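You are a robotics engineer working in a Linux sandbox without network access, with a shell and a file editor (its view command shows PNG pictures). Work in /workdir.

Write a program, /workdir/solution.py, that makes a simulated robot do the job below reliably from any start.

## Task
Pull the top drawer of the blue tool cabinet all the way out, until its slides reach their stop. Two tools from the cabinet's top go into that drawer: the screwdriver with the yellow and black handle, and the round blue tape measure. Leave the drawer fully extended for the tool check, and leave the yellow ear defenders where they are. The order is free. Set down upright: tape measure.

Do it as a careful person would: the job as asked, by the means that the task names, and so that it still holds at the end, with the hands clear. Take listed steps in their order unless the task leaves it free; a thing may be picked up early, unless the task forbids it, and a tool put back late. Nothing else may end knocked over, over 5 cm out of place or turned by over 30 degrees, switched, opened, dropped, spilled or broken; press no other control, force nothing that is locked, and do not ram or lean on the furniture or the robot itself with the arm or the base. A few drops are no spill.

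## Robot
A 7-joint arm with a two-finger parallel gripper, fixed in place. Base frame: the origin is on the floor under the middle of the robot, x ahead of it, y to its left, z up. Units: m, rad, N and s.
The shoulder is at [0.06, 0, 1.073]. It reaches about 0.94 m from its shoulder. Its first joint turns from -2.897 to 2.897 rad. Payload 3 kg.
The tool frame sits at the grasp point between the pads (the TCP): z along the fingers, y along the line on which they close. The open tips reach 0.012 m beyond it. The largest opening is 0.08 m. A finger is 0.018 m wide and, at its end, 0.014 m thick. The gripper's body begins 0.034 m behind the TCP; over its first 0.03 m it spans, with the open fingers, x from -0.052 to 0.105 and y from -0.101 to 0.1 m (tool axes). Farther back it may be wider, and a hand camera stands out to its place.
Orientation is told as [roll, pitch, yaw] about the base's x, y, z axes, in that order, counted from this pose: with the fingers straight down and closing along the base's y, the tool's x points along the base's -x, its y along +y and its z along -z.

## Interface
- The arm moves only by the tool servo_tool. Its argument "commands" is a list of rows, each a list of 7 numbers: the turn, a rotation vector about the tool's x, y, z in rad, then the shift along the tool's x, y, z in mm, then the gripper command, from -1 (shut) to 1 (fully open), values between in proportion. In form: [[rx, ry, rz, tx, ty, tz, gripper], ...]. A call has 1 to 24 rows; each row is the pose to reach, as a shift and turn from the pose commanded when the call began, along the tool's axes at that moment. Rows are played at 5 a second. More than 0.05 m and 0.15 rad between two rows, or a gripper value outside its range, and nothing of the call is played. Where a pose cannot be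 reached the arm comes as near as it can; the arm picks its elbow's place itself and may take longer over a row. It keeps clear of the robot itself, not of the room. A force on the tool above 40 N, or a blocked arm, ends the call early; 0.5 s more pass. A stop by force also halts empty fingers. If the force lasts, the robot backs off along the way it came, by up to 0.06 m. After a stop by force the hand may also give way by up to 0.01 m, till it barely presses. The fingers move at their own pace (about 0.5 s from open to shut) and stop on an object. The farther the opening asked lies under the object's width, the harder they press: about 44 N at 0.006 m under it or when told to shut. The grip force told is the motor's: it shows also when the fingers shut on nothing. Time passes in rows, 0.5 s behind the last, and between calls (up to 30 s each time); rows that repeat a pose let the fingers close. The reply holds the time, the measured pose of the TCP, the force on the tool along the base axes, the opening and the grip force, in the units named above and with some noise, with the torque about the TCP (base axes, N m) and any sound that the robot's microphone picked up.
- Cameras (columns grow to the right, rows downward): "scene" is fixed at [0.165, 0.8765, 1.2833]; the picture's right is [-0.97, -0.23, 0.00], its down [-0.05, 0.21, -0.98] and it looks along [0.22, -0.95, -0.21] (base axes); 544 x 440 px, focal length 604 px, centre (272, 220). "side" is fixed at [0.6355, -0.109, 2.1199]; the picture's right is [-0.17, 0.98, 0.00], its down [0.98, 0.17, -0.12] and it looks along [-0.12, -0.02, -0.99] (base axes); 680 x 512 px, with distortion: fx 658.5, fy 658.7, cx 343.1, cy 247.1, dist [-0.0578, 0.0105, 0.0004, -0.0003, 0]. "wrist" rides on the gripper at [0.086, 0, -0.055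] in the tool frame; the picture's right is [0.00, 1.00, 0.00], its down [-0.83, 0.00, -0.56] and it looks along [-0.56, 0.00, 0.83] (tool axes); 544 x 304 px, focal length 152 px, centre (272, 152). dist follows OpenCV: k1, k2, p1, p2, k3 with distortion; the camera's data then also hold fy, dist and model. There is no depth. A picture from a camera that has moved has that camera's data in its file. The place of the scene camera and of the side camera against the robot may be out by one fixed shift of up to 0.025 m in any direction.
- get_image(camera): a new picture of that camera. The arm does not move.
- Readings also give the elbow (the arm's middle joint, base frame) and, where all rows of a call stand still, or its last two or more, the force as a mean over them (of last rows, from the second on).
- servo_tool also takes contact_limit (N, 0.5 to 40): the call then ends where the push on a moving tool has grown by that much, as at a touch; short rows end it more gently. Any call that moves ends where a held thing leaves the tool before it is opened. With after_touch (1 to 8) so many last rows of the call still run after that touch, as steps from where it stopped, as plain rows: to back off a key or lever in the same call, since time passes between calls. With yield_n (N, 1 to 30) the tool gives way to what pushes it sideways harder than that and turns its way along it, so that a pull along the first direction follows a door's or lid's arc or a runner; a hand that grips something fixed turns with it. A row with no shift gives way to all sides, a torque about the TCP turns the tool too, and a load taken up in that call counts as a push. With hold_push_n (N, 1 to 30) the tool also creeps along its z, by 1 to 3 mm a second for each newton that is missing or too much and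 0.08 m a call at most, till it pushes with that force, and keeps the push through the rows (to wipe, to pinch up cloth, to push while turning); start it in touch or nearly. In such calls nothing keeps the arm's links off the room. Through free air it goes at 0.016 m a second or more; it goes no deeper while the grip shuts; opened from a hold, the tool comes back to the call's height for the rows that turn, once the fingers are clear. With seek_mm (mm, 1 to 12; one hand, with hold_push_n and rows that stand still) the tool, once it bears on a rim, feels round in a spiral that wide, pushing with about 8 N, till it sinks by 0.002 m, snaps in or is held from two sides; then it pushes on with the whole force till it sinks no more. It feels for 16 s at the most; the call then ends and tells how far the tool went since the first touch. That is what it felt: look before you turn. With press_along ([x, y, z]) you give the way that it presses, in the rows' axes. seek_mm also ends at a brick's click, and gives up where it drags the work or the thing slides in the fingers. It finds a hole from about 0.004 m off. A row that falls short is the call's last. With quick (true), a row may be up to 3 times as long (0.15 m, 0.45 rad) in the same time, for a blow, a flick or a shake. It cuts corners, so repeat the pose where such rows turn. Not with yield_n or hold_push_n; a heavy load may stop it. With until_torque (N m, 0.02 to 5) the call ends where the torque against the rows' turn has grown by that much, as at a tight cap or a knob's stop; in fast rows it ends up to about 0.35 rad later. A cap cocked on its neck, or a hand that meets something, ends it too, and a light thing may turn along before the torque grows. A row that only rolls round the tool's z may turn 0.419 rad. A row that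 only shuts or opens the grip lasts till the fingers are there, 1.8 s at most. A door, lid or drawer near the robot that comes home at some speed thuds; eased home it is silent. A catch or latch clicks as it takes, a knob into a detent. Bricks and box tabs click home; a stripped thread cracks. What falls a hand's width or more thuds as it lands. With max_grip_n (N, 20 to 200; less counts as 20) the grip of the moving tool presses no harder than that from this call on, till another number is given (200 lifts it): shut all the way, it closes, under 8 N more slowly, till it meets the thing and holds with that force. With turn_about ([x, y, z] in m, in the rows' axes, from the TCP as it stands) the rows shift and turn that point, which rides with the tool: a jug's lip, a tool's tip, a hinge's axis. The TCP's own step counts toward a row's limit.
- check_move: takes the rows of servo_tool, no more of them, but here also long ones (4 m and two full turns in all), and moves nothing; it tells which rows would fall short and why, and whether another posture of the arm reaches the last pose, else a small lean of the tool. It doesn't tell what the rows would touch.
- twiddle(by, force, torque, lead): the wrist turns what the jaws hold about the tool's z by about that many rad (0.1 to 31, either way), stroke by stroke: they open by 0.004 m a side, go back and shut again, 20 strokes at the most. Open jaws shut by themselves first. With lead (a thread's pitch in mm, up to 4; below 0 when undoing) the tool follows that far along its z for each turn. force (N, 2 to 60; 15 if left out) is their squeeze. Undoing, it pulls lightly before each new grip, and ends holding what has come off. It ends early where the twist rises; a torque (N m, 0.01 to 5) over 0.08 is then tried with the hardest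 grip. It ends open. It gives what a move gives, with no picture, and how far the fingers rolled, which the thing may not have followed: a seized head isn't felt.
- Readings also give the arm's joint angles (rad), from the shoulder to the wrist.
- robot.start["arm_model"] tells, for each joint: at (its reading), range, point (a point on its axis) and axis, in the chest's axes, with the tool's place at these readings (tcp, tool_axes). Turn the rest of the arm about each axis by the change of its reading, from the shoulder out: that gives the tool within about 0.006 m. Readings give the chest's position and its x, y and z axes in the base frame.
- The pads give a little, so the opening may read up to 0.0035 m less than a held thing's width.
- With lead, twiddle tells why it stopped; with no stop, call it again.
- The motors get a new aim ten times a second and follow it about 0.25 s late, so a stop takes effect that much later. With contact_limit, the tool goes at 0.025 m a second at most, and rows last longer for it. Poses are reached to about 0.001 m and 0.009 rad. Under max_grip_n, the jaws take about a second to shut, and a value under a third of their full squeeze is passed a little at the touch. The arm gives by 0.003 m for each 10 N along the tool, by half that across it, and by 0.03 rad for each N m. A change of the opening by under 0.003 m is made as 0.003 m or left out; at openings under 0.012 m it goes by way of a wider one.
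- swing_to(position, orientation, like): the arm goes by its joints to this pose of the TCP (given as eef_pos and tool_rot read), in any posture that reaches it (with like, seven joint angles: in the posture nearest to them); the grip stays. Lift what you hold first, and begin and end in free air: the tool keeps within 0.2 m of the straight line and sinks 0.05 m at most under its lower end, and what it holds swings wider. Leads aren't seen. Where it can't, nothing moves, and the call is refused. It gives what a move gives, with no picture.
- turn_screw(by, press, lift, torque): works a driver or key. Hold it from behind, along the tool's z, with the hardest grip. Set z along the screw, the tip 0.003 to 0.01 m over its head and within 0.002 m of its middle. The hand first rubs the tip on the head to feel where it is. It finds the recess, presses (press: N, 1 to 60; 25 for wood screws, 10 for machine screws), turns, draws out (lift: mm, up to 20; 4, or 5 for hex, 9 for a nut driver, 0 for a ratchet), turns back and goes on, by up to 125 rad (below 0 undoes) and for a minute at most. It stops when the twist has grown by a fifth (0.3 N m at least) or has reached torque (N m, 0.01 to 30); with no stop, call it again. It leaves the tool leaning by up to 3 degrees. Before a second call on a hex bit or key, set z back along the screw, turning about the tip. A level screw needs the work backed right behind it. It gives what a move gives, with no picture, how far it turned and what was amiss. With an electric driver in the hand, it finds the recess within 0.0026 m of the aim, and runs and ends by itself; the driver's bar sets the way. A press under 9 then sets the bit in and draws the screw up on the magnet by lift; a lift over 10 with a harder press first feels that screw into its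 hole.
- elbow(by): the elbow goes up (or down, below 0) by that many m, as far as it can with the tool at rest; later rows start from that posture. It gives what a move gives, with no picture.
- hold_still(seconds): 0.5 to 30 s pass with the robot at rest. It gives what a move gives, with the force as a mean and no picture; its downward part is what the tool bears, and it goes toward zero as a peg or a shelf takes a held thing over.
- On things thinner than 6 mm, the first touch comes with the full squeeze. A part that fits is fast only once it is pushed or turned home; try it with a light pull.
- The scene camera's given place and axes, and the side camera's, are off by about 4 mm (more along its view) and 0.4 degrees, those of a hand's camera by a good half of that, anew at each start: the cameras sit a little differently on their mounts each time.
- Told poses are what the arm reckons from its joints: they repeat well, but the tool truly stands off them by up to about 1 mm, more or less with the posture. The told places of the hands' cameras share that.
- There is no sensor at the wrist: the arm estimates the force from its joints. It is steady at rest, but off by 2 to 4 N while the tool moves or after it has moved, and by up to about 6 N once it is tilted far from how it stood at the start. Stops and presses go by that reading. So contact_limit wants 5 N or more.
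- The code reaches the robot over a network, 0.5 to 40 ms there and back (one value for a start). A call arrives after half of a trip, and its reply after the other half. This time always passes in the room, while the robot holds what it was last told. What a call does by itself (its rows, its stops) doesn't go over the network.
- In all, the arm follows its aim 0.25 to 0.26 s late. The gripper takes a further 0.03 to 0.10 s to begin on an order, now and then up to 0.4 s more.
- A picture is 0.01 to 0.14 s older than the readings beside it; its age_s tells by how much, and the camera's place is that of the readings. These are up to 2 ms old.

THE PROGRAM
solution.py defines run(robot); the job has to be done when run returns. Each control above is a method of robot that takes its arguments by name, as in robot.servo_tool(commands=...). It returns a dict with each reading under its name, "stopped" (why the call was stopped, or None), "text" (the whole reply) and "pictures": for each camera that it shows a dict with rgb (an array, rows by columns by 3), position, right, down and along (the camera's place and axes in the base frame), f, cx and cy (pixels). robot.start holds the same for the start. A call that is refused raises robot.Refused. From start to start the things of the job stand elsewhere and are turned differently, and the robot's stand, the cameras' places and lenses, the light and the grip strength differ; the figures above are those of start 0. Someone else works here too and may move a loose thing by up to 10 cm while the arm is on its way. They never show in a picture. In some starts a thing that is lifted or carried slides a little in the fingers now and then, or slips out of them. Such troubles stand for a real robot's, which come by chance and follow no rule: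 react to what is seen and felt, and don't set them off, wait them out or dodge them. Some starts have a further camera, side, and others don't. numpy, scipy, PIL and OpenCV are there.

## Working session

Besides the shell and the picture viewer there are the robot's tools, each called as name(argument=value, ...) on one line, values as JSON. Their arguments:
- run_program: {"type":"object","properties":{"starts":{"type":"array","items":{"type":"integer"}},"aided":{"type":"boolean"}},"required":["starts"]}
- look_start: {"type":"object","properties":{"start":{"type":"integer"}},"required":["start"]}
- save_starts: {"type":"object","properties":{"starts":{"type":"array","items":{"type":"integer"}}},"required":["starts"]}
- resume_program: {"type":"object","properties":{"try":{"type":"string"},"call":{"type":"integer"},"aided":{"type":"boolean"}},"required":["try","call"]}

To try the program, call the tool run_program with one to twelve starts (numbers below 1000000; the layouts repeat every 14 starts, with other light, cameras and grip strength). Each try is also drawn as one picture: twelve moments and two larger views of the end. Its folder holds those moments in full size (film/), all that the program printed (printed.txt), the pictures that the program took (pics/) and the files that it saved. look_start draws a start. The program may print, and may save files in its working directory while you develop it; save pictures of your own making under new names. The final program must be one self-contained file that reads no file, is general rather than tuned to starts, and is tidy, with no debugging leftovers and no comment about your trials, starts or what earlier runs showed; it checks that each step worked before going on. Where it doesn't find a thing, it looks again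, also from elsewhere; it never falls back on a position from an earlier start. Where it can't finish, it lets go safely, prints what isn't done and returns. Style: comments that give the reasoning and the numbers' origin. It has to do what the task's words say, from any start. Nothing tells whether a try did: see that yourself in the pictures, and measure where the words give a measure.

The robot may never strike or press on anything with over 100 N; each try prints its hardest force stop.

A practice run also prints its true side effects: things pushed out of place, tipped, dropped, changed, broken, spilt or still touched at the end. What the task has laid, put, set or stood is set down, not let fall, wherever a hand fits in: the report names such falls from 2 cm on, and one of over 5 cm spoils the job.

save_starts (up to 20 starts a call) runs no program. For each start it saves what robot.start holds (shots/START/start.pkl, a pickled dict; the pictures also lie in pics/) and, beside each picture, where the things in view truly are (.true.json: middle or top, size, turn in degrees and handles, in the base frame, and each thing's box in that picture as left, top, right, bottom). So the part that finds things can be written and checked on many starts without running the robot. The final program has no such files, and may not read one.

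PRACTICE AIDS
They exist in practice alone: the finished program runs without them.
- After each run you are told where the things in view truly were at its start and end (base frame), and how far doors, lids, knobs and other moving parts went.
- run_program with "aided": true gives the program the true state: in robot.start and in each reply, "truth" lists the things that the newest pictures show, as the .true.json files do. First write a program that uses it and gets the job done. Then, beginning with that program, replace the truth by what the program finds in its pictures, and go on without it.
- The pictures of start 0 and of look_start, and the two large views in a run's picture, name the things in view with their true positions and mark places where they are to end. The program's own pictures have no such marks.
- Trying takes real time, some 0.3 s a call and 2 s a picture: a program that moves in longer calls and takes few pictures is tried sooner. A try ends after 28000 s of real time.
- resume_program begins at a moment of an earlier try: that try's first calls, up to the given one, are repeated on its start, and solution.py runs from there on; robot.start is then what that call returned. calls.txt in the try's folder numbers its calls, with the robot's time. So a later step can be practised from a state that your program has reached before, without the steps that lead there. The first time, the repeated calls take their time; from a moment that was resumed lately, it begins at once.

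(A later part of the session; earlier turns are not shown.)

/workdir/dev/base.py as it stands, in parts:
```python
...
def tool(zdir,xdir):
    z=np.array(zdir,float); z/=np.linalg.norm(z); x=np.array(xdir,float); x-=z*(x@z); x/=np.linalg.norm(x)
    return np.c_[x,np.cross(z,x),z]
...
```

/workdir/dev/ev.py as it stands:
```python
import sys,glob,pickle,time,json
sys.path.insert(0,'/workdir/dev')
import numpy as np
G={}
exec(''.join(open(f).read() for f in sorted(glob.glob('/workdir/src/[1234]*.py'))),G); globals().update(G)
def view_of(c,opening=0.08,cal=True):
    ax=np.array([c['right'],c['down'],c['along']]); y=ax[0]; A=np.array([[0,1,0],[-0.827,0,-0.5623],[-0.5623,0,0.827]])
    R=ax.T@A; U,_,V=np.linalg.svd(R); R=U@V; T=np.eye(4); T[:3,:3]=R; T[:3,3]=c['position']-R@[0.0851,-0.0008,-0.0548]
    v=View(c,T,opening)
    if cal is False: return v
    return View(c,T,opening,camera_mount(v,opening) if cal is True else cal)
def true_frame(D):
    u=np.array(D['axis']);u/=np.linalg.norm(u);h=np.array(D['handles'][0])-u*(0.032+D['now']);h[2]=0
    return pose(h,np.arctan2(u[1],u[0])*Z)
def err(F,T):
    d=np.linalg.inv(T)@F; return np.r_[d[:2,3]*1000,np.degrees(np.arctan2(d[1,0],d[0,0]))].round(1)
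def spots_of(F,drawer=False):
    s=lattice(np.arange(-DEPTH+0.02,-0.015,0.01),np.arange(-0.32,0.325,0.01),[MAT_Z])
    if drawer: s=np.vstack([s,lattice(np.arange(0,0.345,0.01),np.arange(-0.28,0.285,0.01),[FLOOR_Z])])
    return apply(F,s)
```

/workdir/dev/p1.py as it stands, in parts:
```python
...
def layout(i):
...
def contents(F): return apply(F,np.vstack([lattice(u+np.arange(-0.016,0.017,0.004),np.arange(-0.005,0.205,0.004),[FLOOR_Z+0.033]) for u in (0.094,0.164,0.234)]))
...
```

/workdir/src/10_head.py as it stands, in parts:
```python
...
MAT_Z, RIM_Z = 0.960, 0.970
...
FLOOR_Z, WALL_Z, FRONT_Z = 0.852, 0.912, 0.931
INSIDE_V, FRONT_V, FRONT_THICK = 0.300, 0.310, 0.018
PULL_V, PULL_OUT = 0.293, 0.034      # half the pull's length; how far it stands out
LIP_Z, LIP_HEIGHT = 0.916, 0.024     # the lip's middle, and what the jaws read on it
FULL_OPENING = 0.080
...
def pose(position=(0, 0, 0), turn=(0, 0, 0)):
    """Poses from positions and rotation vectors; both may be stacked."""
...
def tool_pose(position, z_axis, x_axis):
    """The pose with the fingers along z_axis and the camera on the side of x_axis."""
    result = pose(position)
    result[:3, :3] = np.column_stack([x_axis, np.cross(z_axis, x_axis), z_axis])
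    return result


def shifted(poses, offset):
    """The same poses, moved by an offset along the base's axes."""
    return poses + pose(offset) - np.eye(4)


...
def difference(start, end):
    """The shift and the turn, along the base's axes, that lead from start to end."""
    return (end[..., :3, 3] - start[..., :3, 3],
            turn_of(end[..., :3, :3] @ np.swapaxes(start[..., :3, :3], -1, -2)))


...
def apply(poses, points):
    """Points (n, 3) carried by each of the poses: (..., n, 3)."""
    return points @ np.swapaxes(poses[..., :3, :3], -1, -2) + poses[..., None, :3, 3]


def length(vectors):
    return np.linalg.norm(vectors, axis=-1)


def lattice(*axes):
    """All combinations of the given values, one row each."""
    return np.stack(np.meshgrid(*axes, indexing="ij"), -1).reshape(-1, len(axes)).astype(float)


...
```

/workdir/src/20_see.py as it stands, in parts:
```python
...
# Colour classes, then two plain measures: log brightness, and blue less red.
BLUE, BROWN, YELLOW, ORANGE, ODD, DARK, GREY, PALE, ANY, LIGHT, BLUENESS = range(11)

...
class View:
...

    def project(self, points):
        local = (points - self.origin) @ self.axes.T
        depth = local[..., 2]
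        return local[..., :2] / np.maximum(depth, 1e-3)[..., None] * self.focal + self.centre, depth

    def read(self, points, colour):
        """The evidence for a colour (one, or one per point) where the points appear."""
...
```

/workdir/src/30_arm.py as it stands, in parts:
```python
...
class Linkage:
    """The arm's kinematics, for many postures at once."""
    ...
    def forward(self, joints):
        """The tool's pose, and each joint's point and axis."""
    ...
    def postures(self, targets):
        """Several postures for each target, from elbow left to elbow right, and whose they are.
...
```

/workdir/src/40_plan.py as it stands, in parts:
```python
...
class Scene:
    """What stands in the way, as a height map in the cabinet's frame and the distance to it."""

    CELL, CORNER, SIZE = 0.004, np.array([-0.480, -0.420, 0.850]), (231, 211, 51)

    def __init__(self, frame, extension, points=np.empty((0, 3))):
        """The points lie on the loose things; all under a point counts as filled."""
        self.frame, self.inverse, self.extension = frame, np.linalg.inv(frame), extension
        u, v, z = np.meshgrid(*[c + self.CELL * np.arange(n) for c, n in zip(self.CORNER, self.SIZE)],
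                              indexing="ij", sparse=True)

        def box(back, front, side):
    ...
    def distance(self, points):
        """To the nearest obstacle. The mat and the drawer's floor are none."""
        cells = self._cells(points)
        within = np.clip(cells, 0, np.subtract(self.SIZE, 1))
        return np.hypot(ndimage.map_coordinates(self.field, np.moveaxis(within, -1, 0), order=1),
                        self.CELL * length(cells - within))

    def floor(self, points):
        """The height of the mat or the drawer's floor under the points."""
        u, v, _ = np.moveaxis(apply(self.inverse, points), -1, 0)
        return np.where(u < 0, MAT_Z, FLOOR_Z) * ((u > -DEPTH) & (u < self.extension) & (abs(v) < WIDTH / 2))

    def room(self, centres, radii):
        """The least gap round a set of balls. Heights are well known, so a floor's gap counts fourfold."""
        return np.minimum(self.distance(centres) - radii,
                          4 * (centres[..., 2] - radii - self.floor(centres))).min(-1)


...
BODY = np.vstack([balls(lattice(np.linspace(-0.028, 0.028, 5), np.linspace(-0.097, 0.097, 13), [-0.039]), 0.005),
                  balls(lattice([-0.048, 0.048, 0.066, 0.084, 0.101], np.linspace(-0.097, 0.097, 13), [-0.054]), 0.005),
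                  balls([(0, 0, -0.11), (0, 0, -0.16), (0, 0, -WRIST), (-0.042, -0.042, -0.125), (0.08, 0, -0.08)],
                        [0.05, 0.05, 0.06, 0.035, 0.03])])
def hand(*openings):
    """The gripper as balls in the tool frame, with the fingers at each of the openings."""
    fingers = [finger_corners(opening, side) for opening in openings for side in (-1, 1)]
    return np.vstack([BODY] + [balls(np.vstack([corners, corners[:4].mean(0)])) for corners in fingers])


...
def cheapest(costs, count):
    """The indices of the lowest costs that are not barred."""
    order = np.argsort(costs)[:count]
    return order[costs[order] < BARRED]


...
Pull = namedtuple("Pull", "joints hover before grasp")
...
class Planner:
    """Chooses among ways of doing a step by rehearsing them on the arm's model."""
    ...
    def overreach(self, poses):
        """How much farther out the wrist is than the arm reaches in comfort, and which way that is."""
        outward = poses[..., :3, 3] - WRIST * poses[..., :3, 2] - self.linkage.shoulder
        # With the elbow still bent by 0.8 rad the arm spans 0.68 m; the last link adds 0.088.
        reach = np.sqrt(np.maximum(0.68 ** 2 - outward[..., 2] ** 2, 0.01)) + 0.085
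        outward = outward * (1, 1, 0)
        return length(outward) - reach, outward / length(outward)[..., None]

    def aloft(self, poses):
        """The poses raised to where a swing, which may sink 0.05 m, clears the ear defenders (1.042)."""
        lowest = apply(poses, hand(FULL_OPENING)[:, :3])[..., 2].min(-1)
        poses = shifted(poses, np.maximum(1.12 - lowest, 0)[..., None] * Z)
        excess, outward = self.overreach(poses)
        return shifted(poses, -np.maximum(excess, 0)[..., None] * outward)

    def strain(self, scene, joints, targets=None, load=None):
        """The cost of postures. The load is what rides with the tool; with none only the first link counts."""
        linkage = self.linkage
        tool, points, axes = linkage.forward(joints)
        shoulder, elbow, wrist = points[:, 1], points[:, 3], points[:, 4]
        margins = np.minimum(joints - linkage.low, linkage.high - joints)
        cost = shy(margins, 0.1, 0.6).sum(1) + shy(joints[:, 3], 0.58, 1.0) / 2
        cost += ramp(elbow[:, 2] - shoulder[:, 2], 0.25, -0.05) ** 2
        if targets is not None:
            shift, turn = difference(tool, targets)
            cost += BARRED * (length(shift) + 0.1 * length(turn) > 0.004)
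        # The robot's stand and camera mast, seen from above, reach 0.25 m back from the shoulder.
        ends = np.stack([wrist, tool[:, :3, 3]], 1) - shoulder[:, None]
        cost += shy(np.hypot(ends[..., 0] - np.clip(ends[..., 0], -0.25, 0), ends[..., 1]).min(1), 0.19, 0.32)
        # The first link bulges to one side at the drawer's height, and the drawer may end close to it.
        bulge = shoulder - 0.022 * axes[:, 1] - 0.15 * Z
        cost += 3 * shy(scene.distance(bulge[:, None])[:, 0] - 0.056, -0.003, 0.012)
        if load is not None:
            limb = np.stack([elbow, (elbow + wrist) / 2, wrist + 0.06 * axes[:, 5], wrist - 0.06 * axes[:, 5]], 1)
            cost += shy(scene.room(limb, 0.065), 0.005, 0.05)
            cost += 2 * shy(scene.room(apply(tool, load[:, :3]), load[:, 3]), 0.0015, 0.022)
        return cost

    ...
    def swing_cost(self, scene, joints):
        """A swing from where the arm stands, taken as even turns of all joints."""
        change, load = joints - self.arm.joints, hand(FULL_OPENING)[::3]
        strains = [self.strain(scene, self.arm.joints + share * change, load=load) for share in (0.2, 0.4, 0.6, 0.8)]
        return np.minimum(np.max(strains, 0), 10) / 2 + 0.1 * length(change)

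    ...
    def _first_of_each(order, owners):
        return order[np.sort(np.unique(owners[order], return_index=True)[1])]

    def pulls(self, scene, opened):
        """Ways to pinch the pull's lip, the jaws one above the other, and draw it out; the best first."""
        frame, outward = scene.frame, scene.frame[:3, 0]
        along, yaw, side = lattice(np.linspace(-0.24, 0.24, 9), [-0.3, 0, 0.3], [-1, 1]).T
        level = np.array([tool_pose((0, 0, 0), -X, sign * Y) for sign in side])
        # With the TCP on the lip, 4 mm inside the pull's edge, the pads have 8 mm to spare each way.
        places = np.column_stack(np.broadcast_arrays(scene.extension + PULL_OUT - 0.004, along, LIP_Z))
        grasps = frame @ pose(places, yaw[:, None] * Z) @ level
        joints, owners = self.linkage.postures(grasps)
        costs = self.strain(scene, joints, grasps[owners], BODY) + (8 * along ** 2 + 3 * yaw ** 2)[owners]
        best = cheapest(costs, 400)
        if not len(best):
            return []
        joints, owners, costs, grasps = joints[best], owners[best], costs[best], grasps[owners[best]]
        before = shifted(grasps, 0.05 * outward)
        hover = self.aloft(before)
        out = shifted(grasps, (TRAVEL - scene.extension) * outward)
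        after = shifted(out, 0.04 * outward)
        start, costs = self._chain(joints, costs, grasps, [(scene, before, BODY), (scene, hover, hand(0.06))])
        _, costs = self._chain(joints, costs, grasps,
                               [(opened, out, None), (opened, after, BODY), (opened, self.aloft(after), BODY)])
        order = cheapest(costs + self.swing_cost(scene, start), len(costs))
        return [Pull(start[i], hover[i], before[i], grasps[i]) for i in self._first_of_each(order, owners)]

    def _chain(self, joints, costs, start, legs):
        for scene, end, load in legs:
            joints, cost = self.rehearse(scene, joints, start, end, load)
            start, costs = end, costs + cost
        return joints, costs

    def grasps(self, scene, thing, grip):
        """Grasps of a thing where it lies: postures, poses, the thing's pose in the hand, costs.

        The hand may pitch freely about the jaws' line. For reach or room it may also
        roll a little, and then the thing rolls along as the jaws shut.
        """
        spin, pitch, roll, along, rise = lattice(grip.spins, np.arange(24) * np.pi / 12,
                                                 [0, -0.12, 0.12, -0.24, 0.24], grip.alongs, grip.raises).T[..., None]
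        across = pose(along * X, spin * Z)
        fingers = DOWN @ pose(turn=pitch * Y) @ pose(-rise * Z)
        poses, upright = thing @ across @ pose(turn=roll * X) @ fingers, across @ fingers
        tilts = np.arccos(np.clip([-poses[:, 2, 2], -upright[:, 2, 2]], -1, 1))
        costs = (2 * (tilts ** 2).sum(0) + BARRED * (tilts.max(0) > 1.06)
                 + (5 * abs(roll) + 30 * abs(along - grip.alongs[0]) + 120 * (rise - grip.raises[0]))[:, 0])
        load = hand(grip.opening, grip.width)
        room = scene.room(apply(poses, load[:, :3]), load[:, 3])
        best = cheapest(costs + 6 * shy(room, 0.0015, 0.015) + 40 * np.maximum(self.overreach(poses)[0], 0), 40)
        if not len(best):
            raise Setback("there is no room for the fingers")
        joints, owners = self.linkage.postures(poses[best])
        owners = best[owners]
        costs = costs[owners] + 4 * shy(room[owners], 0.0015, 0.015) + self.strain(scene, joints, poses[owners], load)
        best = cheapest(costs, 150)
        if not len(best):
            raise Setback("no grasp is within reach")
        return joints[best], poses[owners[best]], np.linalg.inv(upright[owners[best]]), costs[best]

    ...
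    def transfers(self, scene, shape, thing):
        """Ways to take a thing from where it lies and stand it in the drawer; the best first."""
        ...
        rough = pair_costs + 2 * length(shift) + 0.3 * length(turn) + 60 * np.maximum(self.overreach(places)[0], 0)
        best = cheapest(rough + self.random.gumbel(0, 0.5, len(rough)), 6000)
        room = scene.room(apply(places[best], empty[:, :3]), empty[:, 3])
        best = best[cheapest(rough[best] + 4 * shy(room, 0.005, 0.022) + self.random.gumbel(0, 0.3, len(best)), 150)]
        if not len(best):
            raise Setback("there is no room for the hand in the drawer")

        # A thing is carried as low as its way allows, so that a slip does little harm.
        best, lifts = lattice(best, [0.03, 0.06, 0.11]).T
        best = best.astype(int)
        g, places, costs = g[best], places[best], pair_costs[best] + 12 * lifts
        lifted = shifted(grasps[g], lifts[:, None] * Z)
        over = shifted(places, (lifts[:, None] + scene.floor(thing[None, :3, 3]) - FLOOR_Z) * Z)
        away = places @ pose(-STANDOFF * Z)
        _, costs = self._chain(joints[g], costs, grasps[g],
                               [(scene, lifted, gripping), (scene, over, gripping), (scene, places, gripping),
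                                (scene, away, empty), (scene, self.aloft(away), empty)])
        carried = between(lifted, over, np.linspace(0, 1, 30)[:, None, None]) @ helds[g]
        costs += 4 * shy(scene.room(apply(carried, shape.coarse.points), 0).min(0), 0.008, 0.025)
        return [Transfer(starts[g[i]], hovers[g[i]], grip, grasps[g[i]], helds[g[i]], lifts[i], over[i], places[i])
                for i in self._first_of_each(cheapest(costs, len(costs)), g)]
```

```bash
cd /workdir/dev && cat > p2.py <<'EOF'
from p1 import *
import itertools
def parts(pl,scene,joints,targets,load):
    L=pl.linkage; tool,points,axes=L.forward(joints); sh=points[:,1]
    o={'margin':np.minimum(joints-L.low,L.high-joints).min(1),'q4':joints[:,3],'miss':length(difference(tool,targets)[0])*1000}
    ends=np.stack([points[:,4],tool[:,:3,3]],1)-sh[:,None]; o['self']=np.hypot(ends[...,0]-np.clip(ends[...,0],-0.25,0),ends[...,1]).min(1)
    o['bulge']=1000*(scene.distance((sh-0.022*axes[:,1]-0.15*Z)[:,None])[:,0]-0.056)
    if load is not None:
        e,w=points[:,3],points[:,4]; o['limb']=1000*scene.room(np.stack([e,(e+w)/2,w+0.06*axes[:,5],w-0.06*axes[:,5]],1),0.065); o['room']=1000*scene.room(apply(tool,load[:,:3]),load[:,3])
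    return o
def trace(pl):
    orig=pl.rehearse
    def reh(scene,joints,start,end,load):
        j,c=orig(scene,joints,start,end,load); o=parts(pl,scene,j,end,load)
        print('  leg n',len(j),'ok',(c<100).sum(),'min',c.min().round(1),{k:np.percentile(v,[0,50,100]).round(2).tolist() for k,v in o.items()}); return j,c
    pl.rehearse=reh
if __name__=='__main__':
  for i in (5,3,12):
    s,F,P=layout(i); arm=types.SimpleNamespace(joints=np.array(s['joint angles'])); L=Linkage(s); pl=Planner(arm,L); trace(pl)
    pts=lambda ex=None:[apply(p,sh.fine.points) for sh,p in P.items() if sh is not ex]
    print(i)
    if i==5: pl.pulls(Scene(F,0,np.vstack(pts())),Scene(F,TRAVEL,np.vstack(pts())))
    else:
        sh=SCREWDRIVER if i==3 else TAPE; print(length((P[sh][:3,3]-L.shoulder)[:2])); S=Scene(F,TRAVEL,np.vstack(pts(sh)+[contents(F)])); pl.transfers(S,sh,P[sh])
        j,g,h,c=pl.grasps(S,P[sh],BY_HANDLE if i==3 else BY_FACES)
        for k in range(0,min(len(j),24),2): print(j[k],(np.linalg.inv(P[sh])@g[k])[:3,2],c[k].round(1))
EOF
python p2.py
```

```text
5
  leg n 362 ok 328 min 0.0 {'margin': [0.01, 0.43, 1.07], 'q4': [1.71, 2.51, 3.02], 'miss': [0.0, 0.0, 0.05], 'self': [0.19, 0.37, 0.58], 'bulge': [352.44, 353.04, 356.82], 'limb': [144.17, 189.9, 203.47], 'room': [64.74, 71.98, 82.0]}
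  leg n 362 ok 281 min 0.2 {'margin': [-0.9, 0.49, 1.32], 'q4': [1.72, 2.47, 3.0], 'miss': [0.0, 0.0, 15.27], 'self': [0.18, 0.34, 0.56], 'bulge': [352.44, 353.32, 356.81], 'limb': [225.41, 266.03, 310.24], 'room': [133.84, 147.25, 154.6]}
  leg n 362 ok 0 min 305.0 {'margin': [-1.36, 0.34, 1.07], 'q4': [1.72, 2.59, 3.97], 'miss': [0.0, 0.0, 1.73], 'self': [0.01, 0.31, 0.55], 'bulge': [-18.84, -15.73, 13.67]}
  leg n 362 ok 0 min 216.7 {'margin': [-1.41, 0.37, 1.06], 'q4': [1.66, 2.54, 4.09], 'miss': [0.0, 0.0, 0.02], 'self': [0.01, 0.3, 0.54], 'bulge': [-18.83, -16.02, 13.37], 'limb': [-6.64, 134.67, 165.54], 'room': [36.05, 41.68, 49.41]}
  leg n 362 ok 0 min 112.1 {'margin': [-2.6, 0.34, 1.08], 'q4': [1.67, 2.53, 4.17], 'miss': [0.0, 0.0, 0.43], 'self': [0.03, 0.28, 0.53], 'bulge': [-18.83, -15.84, 12.66], 'limb': [106.07, 225.05, 258.87], 'room': [136.75, 138.3, 141.0]}
3
0.80578198664403
  leg n 99 ok 85 min 0.1 {'margin': [0.08, 0.86, 1.17], 'q4': [0.19, 1.15, 1.5], 'miss': [0.0, 0.01, 23.23], 'self': [0.61, 0.65, 0.69], 'bulge': [206.34, 219.77, 226.53], 'limb': [56.13, 142.98, 161.0], 'room': [77.46, 83.55, 94.67]}
  leg n 99 ok 84 min 0.1 {'margin': [-0.33, 1.05, 1.1], 'q4': [-0.22, 1.19, 1.38], 'miss': [0.0, 0.0, 0.05], 'self': [0.61, 0.63, 0.63], 'bulge': [205.96, 219.77, 226.68], 'limb': [34.88, 200.25, 218.18], 'room': [112.8, 123.52, 139.39]}
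  leg n 450 ok 441 min 0.1 {'margin': [0.38, 0.84, 1.02], 'q4': [0.48, 1.01, 1.22], 'miss': [0.0, 0.0, 11.3], 'self': [0.66, 0.68, 0.7], 'bulge': [212.95, 220.26, 225.57], 'limb': [99.08, 129.4, 165.26], 'room': [54.9, 74.07, 102.08]}
  leg n 450 ok 306 min 0.3 {'margin': [-0.4, 0.57, 1.05], 'q4': [0.29, 0.88, 1.31], 'miss': [0.0, 0.07, 29.41], 'self': [0.64, 0.68, 0.71], 'bulge': [193.8, 205.46, 218.31], 'limb': [88.87, 144.54, 212.99], 'room': [68.35, 112.27, 157.06]}
  leg n 450 ok 335 min 0.2 {'margin': [-0.48, 0.55, 0.9], 'q4': [-0.14, 1.13, 1.39], 'miss': [0.0, 0.0, 0.03], 'self': [0.64, 0.68, 0.71], 'bulge': [193.49, 205.7, 218.44], 'limb': [4.16, 74.38, 98.79], 'room': [10.78, 18.21, 35.3]}
  leg n 450 ok 336 min 0.1 {'margin': [-0.45, 0.59, 1.0], 'q4': [-0.24, 1.06, 1.4], 'miss': [0.0, 0.01, 0.37], 'self': [0.64, 0.68, 0.71], 'bulge': [193.6, 205.2, 218.62], 'limb': [10.34, 99.86, 131.44], 'room': [13.86, 62.17, 91.71]}
  leg n 450 ok 340 min 0.1 {'margin': [-0.43, 0.74, 1.1], 'q4': [-0.27, 1.13, 1.2], 'miss': [0.01, 0.01, 0.01], 'self': [0.62, 0.63, 0.63], 'bulge': [192.41, 205.35, 220.0], 'limb': [43.62, 230.36, 243.6], 'room': [132.12, 154.73, 178.69]}
[ 0.03  0.82  0.02  1.12  0.2   1.02 -0.87] [-0.26  0.   -0.97] 0.7
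[ 0.23  0.85 -0.31  1.11  0.47  1.06 -0.98] [-0.26  0.   -0.97] 0.7
[-0.42  0.98  0.8   1.1  -0.52  1.08 -0.57] [-0.26  0.   -0.97] 0.8
[-0.13  1.05  0.48  0.74 -0.41  1.42 -0.63] [ 0.  0. -1.] 1.0
[ 0.03  0.82  0.02  1.12  0.2   1.02 -0.87] [-0.26  0.   -0.97] 1.1
[ 0.23  0.84 -0.31  1.11  0.47  1.07 -0.98] [-0.26  0.   -0.97] 1.1
[-0.18  0.8   0.32  1.2  -0.05  0.98 -0.77] [-0.26  0.   -0.97] 1.1
[ 0.48  0.97 -0.78  1.08  0.89  1.2  -1.11] [-0.26  0.   -0.97] 1.2
[ 0.47  0.91 -0.72  1.16  0.83  1.15 -1.13] [-0.26  0.   -0.97] 1.2
[ 0.07  1.   -0.    0.75 -0.    1.39 -0.75] [ 0.  0. -1.] 1.2
[ 0.27  1.05 -0.48  0.73  0.42  1.43 -0.87] [ 0.  0. -1.] 1.3
[-0.15  0.92  0.38  1.   -0.13  1.06 -0.71] [-0.26  0.   -0.97] 1.3
12
0.8481261180649963
  leg n 30 ok 30 min 0.7 {'margin': [0.11, 0.46, 0.62], 'q4': [0.21, 0.59, 0.72], 'miss': [0.04, 0.09, 0.16], 'self': [0.69, 0.69, 0.69], 'bulge': [-1.04, 4.53, 9.72], 'limb': [104.21, 125.92, 134.24], 'room': [65.82, 70.2, 74.24]}
  leg n 30 ok 18 min 0.3 {'margin': [-0.38, 0.68, 1.1], 'q4': [-0.27, 1.18, 1.2], 'miss': [0.01, 0.01, 0.01], 'self': [0.62, 0.63, 0.63], 'bulge': [-7.0, 3.61, 13.82], 'limb': [86.91, 205.3, 218.33], 'room': [91.36, 92.7, 92.72]}
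  leg n 450 ok 150 min 51.8 {'margin': [0.11, 0.37, 0.5], 'q4': [0.22, 0.48, 0.6], 'miss': [2.1, 10.63, 28.74], 'self': [0.68, 0.7, 0.71], 'bulge': [5.99, 7.46, 8.02], 'limb': [78.18, 103.61, 118.85], 'room': [39.39, 54.96, 80.56]}
  leg n 450 ok 154 min 0.7 {'margin': [-1.61, 0.77, 1.21], 'q4': [-1.51, 2.22, 2.54], 'miss': [0.0, 0.0, 0.05], 'self': [0.32, 0.41, 0.51], 'bulge': [-13.45, 8.68, 22.58], 'limb': [-65.0, 179.5, 261.7], 'room': [78.74, 119.33, 169.51]}
  leg n 450 ok 355 min 0.2 {'margin': [-1.86, 0.59, 1.02], 'q4': [-1.76, 2.35, 2.68], 'miss': [0.0, 0.0, 27.83], 'self': [0.32, 0.41, 0.52], 'bulge': [-13.48, 7.08, 22.44], 'limb': [-65.0, 83.33, 111.05], 'room': [16.37, 34.75, 70.39]}
  leg n 450 ok 284 min 0.1 {'margin': [-1.86, 0.59, 1.13], 'q4': [-1.76, 2.36, 2.65], 'miss': [0.0, 0.06, 49.77], 'self': [0.31, 0.4, 0.53], 'bulge': [-13.49, 10.1, 22.56], 'limb': [-107.81, 120.56, 150.12], 'room': [20.13, 75.25, 103.87]}
  leg n 450 ok 333 min 0.1 {'margin': [-1.63, 0.79, 1.22], 'q4': [-1.53, 2.15, 2.43], 'miss': [0.0, 0.0, 4.72], 'self': [0.31, 0.4, 0.53], 'bulge': [-13.41, 9.84, 22.77], 'limb': [-65.0, 239.93, 275.75], 'room': [131.66, 152.1, 173.5]}
[-1.68  1.12  0.58  0.65 -0.29  1.2  -1.49] [ 0.26 -0.23 -0.94] 3.4
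[-1.67  1.14  0.61  0.62 -0.31  1.2  -1.49] [ 0.26 -0.23 -0.94] 3.7
[-1.67  1.14  0.61  0.62 -0.32  1.2   1.65] [ 0.26 -0.23 -0.94] 3.9
[-1.47  1.08  0.03  0.63  0.24  1.19 -1.63] [ 0.26 -0.23 -0.94] 4.2
[-1.28  1.13 -0.57  0.6   0.8   1.28 -1.74] [ 0.26 -0.23 -0.94] 4.9
[-1.6   1.23  0.79  0.47 -0.78  1.33 -1.34] [ 0.   -0.24 -0.97] 53.1
[-1.4   1.16 -0.    0.47 -0.02  1.27 -1.47] [ 0.   -0.24 -0.97] 53.7
[-1.4   1.17 -0.    0.46 -0.02  1.28  1.67] [-0.   -0.24 -0.97] 53.9
[-1.6   1.21  0.76  0.49 -0.75  1.33  1.8 ] [-0.   -0.24 -0.97] 54.2
[-1.4   1.13 -0.    0.51 -0.02  1.26  1.67] [-0.   -0.24 -0.97] 54.4
[-1.2   1.23 -0.78  0.47  0.74  1.32 -1.6 ] [ 0.   -0.24 -0.97] 54.7
[-1.4   1.18 -0.    0.42 -0.02  1.3   1.67] [-0.   -0.24 -0.97] 54.9
```

```bash
cd /workdir && python - <<'EOF'
s=open('src/40_plan.py').read()
s=s.replace("(231, 211, 51)","(251, 211, 51)")
s=s.replace("[0, -0.12, 0.12, -0.24, 0.24], grip.alongs, grip.raises).T[..., None]","np.arange(-3, 4) * 0.12, grip.alongs, grip.raises).T[..., None]")
s=s.replace("(5 * abs(roll) + 30","(3 * abs(roll) + 25 * roll ** 2 + 30")
s=s.replace("-0.003, 0.012)","0.0005, 0.012)")
a=s.index('    def pulls'); b=s.index('    def _chain')
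s=s[:a]+'''    def pulls(self, scenes):
        """Ways to pinch the pull's lip, one jaw above the other, and draw it out; the best first.

        The scenes show the drawer at stages of its way, from where it is to its stop.
        """
        scene, opened, outward = scenes[0], scenes[-1], scenes[0].frame[:3, 0]
        along, yaw, side = lattice(np.linspace(-0.24, 0.24, 9), [-0.3, 0, 0.3], [-1, 1]).T
        level = np.array([tool_pose((0, 0, 0), -X, sign * Y) for sign in side])
        # With the TCP on the lip, 4 mm inside the pull's edge, the pads have 8 mm to spare each way.
        places = np.column_stack(np.broadcast_arrays(scene.extension + PULL_OUT - 0.004, along, LIP_Z))
        grasps = scene.frame @ pose(places, yaw[:, None] * Z) @ level
        joints, owners = self.linkage.postures(grasps)
        costs = self.strain(scene, joints, grasps[owners], BODY) + (16 * along ** 2 + 6 * yaw ** 2)[owners]
        best = cheapest(costs, 500)
        if not len(best):
            return []
        joints, owners, costs, grasps = joints[best], owners[best], costs[best], grasps[owners[best]]
        before = shifted(grasps, 0.05 * outward)
        hover = self.aloft(before)
        start, costs = self._chain(joints, costs, grasps, [(scene, before, BODY), (scene, hover, BODY)])
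        legs = [(stage, shifted(grasps, (stage.extension - scene.extension) * outward), None) for stage in scenes[1:]]
        after = shifted(legs[-1][1], 0.04 * outward)
        _, costs = self._chain(joints, costs, grasps, legs + [(opened, after, BODY), (opened, self.aloft(after), BODY)])
        order = cheapest(costs + self.swing_cost(scene, start), len(costs))
        return [Pull(start[i], hover[i], before[i], grasps[i]) for i in self._first_of_each(order, owners)]

'''+s[b:]
s=s.replace('''    def aloft(self, poses):
        """The poses raised to where a swing, which may sink 0.05 m, clears the ear defenders (1.042)."""
        lowest = apply(poses, hand(FULL_OPENING)[:, :3])[..., 2].min(-1)
        poses = shifted(poses, np.maximum(1.12 - lowest, 0)[..., None] * Z)
        excess, outward = self.overreach(poses)
        return shifted(poses, -np.maximum(excess, 0)[..., None] * outward)
''','''    def raised(self, poses, heights):
        """The poses raised, and drawn in where that would stretch the arm farther than it was."""
        allowed = np.maximum(self.overreach(poses)[0], 0)
        poses = shifted(poses, np.asarray(heights)[..., None] * Z)
        excess, outward = self.overreach(poses)
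        return shifted(poses, -np.maximum(excess - allowed, 0)[..., None] * outward)

    def aloft(self, poses):
        """The poses raised to where a swing, which may sink 0.05 m, clears the ear defenders (1.042)."""
        lowest = apply(poses, hand(FULL_OPENING)[:, :3])[..., 2].min(-1)
        return self.raised(poses, np.maximum(1.12 - lowest, 0))
''')
s=s.replace("[0.03, 0.06, 0.11]","[0.04, 0.06, 0.11]").replace("lifted = shifted(grasps[g], lifts[:, None] * Z)","lifted = self.raised(grasps[g], lifts)")
s=s.replace("over = shifted(places, (lifts[:, None] + scene.floor(thing[None, :3, 3]) - FLOOR_Z) * Z)","over = self.raised(places, lifts + scene.floor(thing[None, :3, 3]) - FLOOR_Z)")
open('src/40_plan.py','w').write(s)

s=open('src/20_see.py').read()
s=s.replace('''    def project(self, points):''','''    def without(self, points):
        """The same view with a thing that is accounted for blanked out."""
        pixels, depth = self.project(points)
        covered = np.zeros(self.evidence.shape[:2], np.uint8)
        if (depth > 0.02).all():
            outline = cv2.convexHull(pixels.round().astype(np.int32))
            cv2.polylines(cv2.fillConvexPoly(covered, outline, 1), [outline], True, 1, 5)
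        rest = copy.copy(self)
        rest.evidence = self.evidence * (covered == 0)[..., None]
        return rest

    def project(self, points):''')
s+='''

def drawer_contents(frame, extension, views):
    """Points on what lies in the drawer, and on the parts of its floor that no view shows.

    A spot is taken if, at some height, every view that shows it shows a colour or steel there.
    """
    cells = lattice(np.arange(0.004, extension - FRONT_THICK, 0.004), np.arange(-0.296, 0.297, 0.004), [FLOOR_Z])
    taken = np.zeros(len(cells), bool)
    for height in (0.026, 0.015, 0.005):
        points, free, shown = cells + height * Z, False, False
        for view in views:
            eye = apply(np.linalg.inv(frame), view.origin[None])[0]
            rim, front, wall = (points + (eye - points) * (z - points[0, 2]) / (eye[2] - points[0, 2])
                                for z in (RIM_Z, FRONT_Z, WALL_Z))
            open_way = (rim[:, 0] > 0.008) & (front[:, 0] < extension - FRONT_THICK - 0.008) & (abs(wall[:, 1]) < 0.292)
            marks = np.max([view.read(apply(frame, points), c) for c in (BLUE, BROWN, YELLOW, ORANGE, STEEL)], 0)
            shown |= open_way & (marks != 0)
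            free |= open_way & (marks < -0.3)
        taken |= shown & ~free
    return apply(frame, cells[taken | ~shown] + 0.033 * Z)
'''
s=s.replace("BLUE, BROWN, YELLOW, ORANGE, ODD, DARK, GREY, PALE, ANY, LIGHT, BLUENESS = range(11)","BLUE, BROWN, YELLOW, ORANGE, STEEL, DARK, GREY, PALE, ANY, LIGHT, BLUENESS = range(11)").replace("ODD","STEEL")
open('src/20_see.py','w').write(s)
s=open('src/10_head.py').read().replace("import itertools\n","import copy\nimport itertools\n"); open('src/10_head.py','w').write(s)
EOF
cd dev && cat > t8.py <<'EOF'
from ev import *
out=[]
for st in (0,2,3,4,5,6,7):
    L=pickle.load(open(f'/workdir/runs/004_start{st}/log.pkl','rb')); tr={t['name']:t for t in L[1][3]['truth']}; F=true_frame(tr['top tool cabinet drawer'])
    V=[view_of(l[2]) for l in L[6:8]]; P=apply(np.linalg.inv(F),drawer_contents(F,0.375,V))
    U,Vv=np.meshgrid(np.arange(-0.02,0.42,0.0015),np.arange(-0.33,0.33,0.0015),indexing='ij'); col=[]
    for v,l in zip(V,L[6:8]):
        px=v.project(apply(F,np.c_[U.ravel(),Vv.ravel(),np.full(U.size,FLOOR_Z+0.015)]))[0].reshape(*U.shape,2).astype(np.float32)
        im=cv2.remap((255*(l[2]['rgb']/255.)**0.6).astype(np.uint8),px[...,0],px[...,1],cv2.INTER_CUBIC); col.append(im[...,::-1].copy())
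    m=col[0]*0
    for p in P: cv2.circle(m,(int((p[1]+0.33)/0.0015),int((p[0]+0.02)/0.0015)),1,(255,255,255),-1)
    out.append(np.vstack(col+[m]))
out.append(0*out[0])
cv2.imwrite('/workdir/pics/z.png',np.vstack([np.hstack(out[:4]),np.hstack(out[4:])]))
EOF
python t8.py
```

```text
(no output)
```

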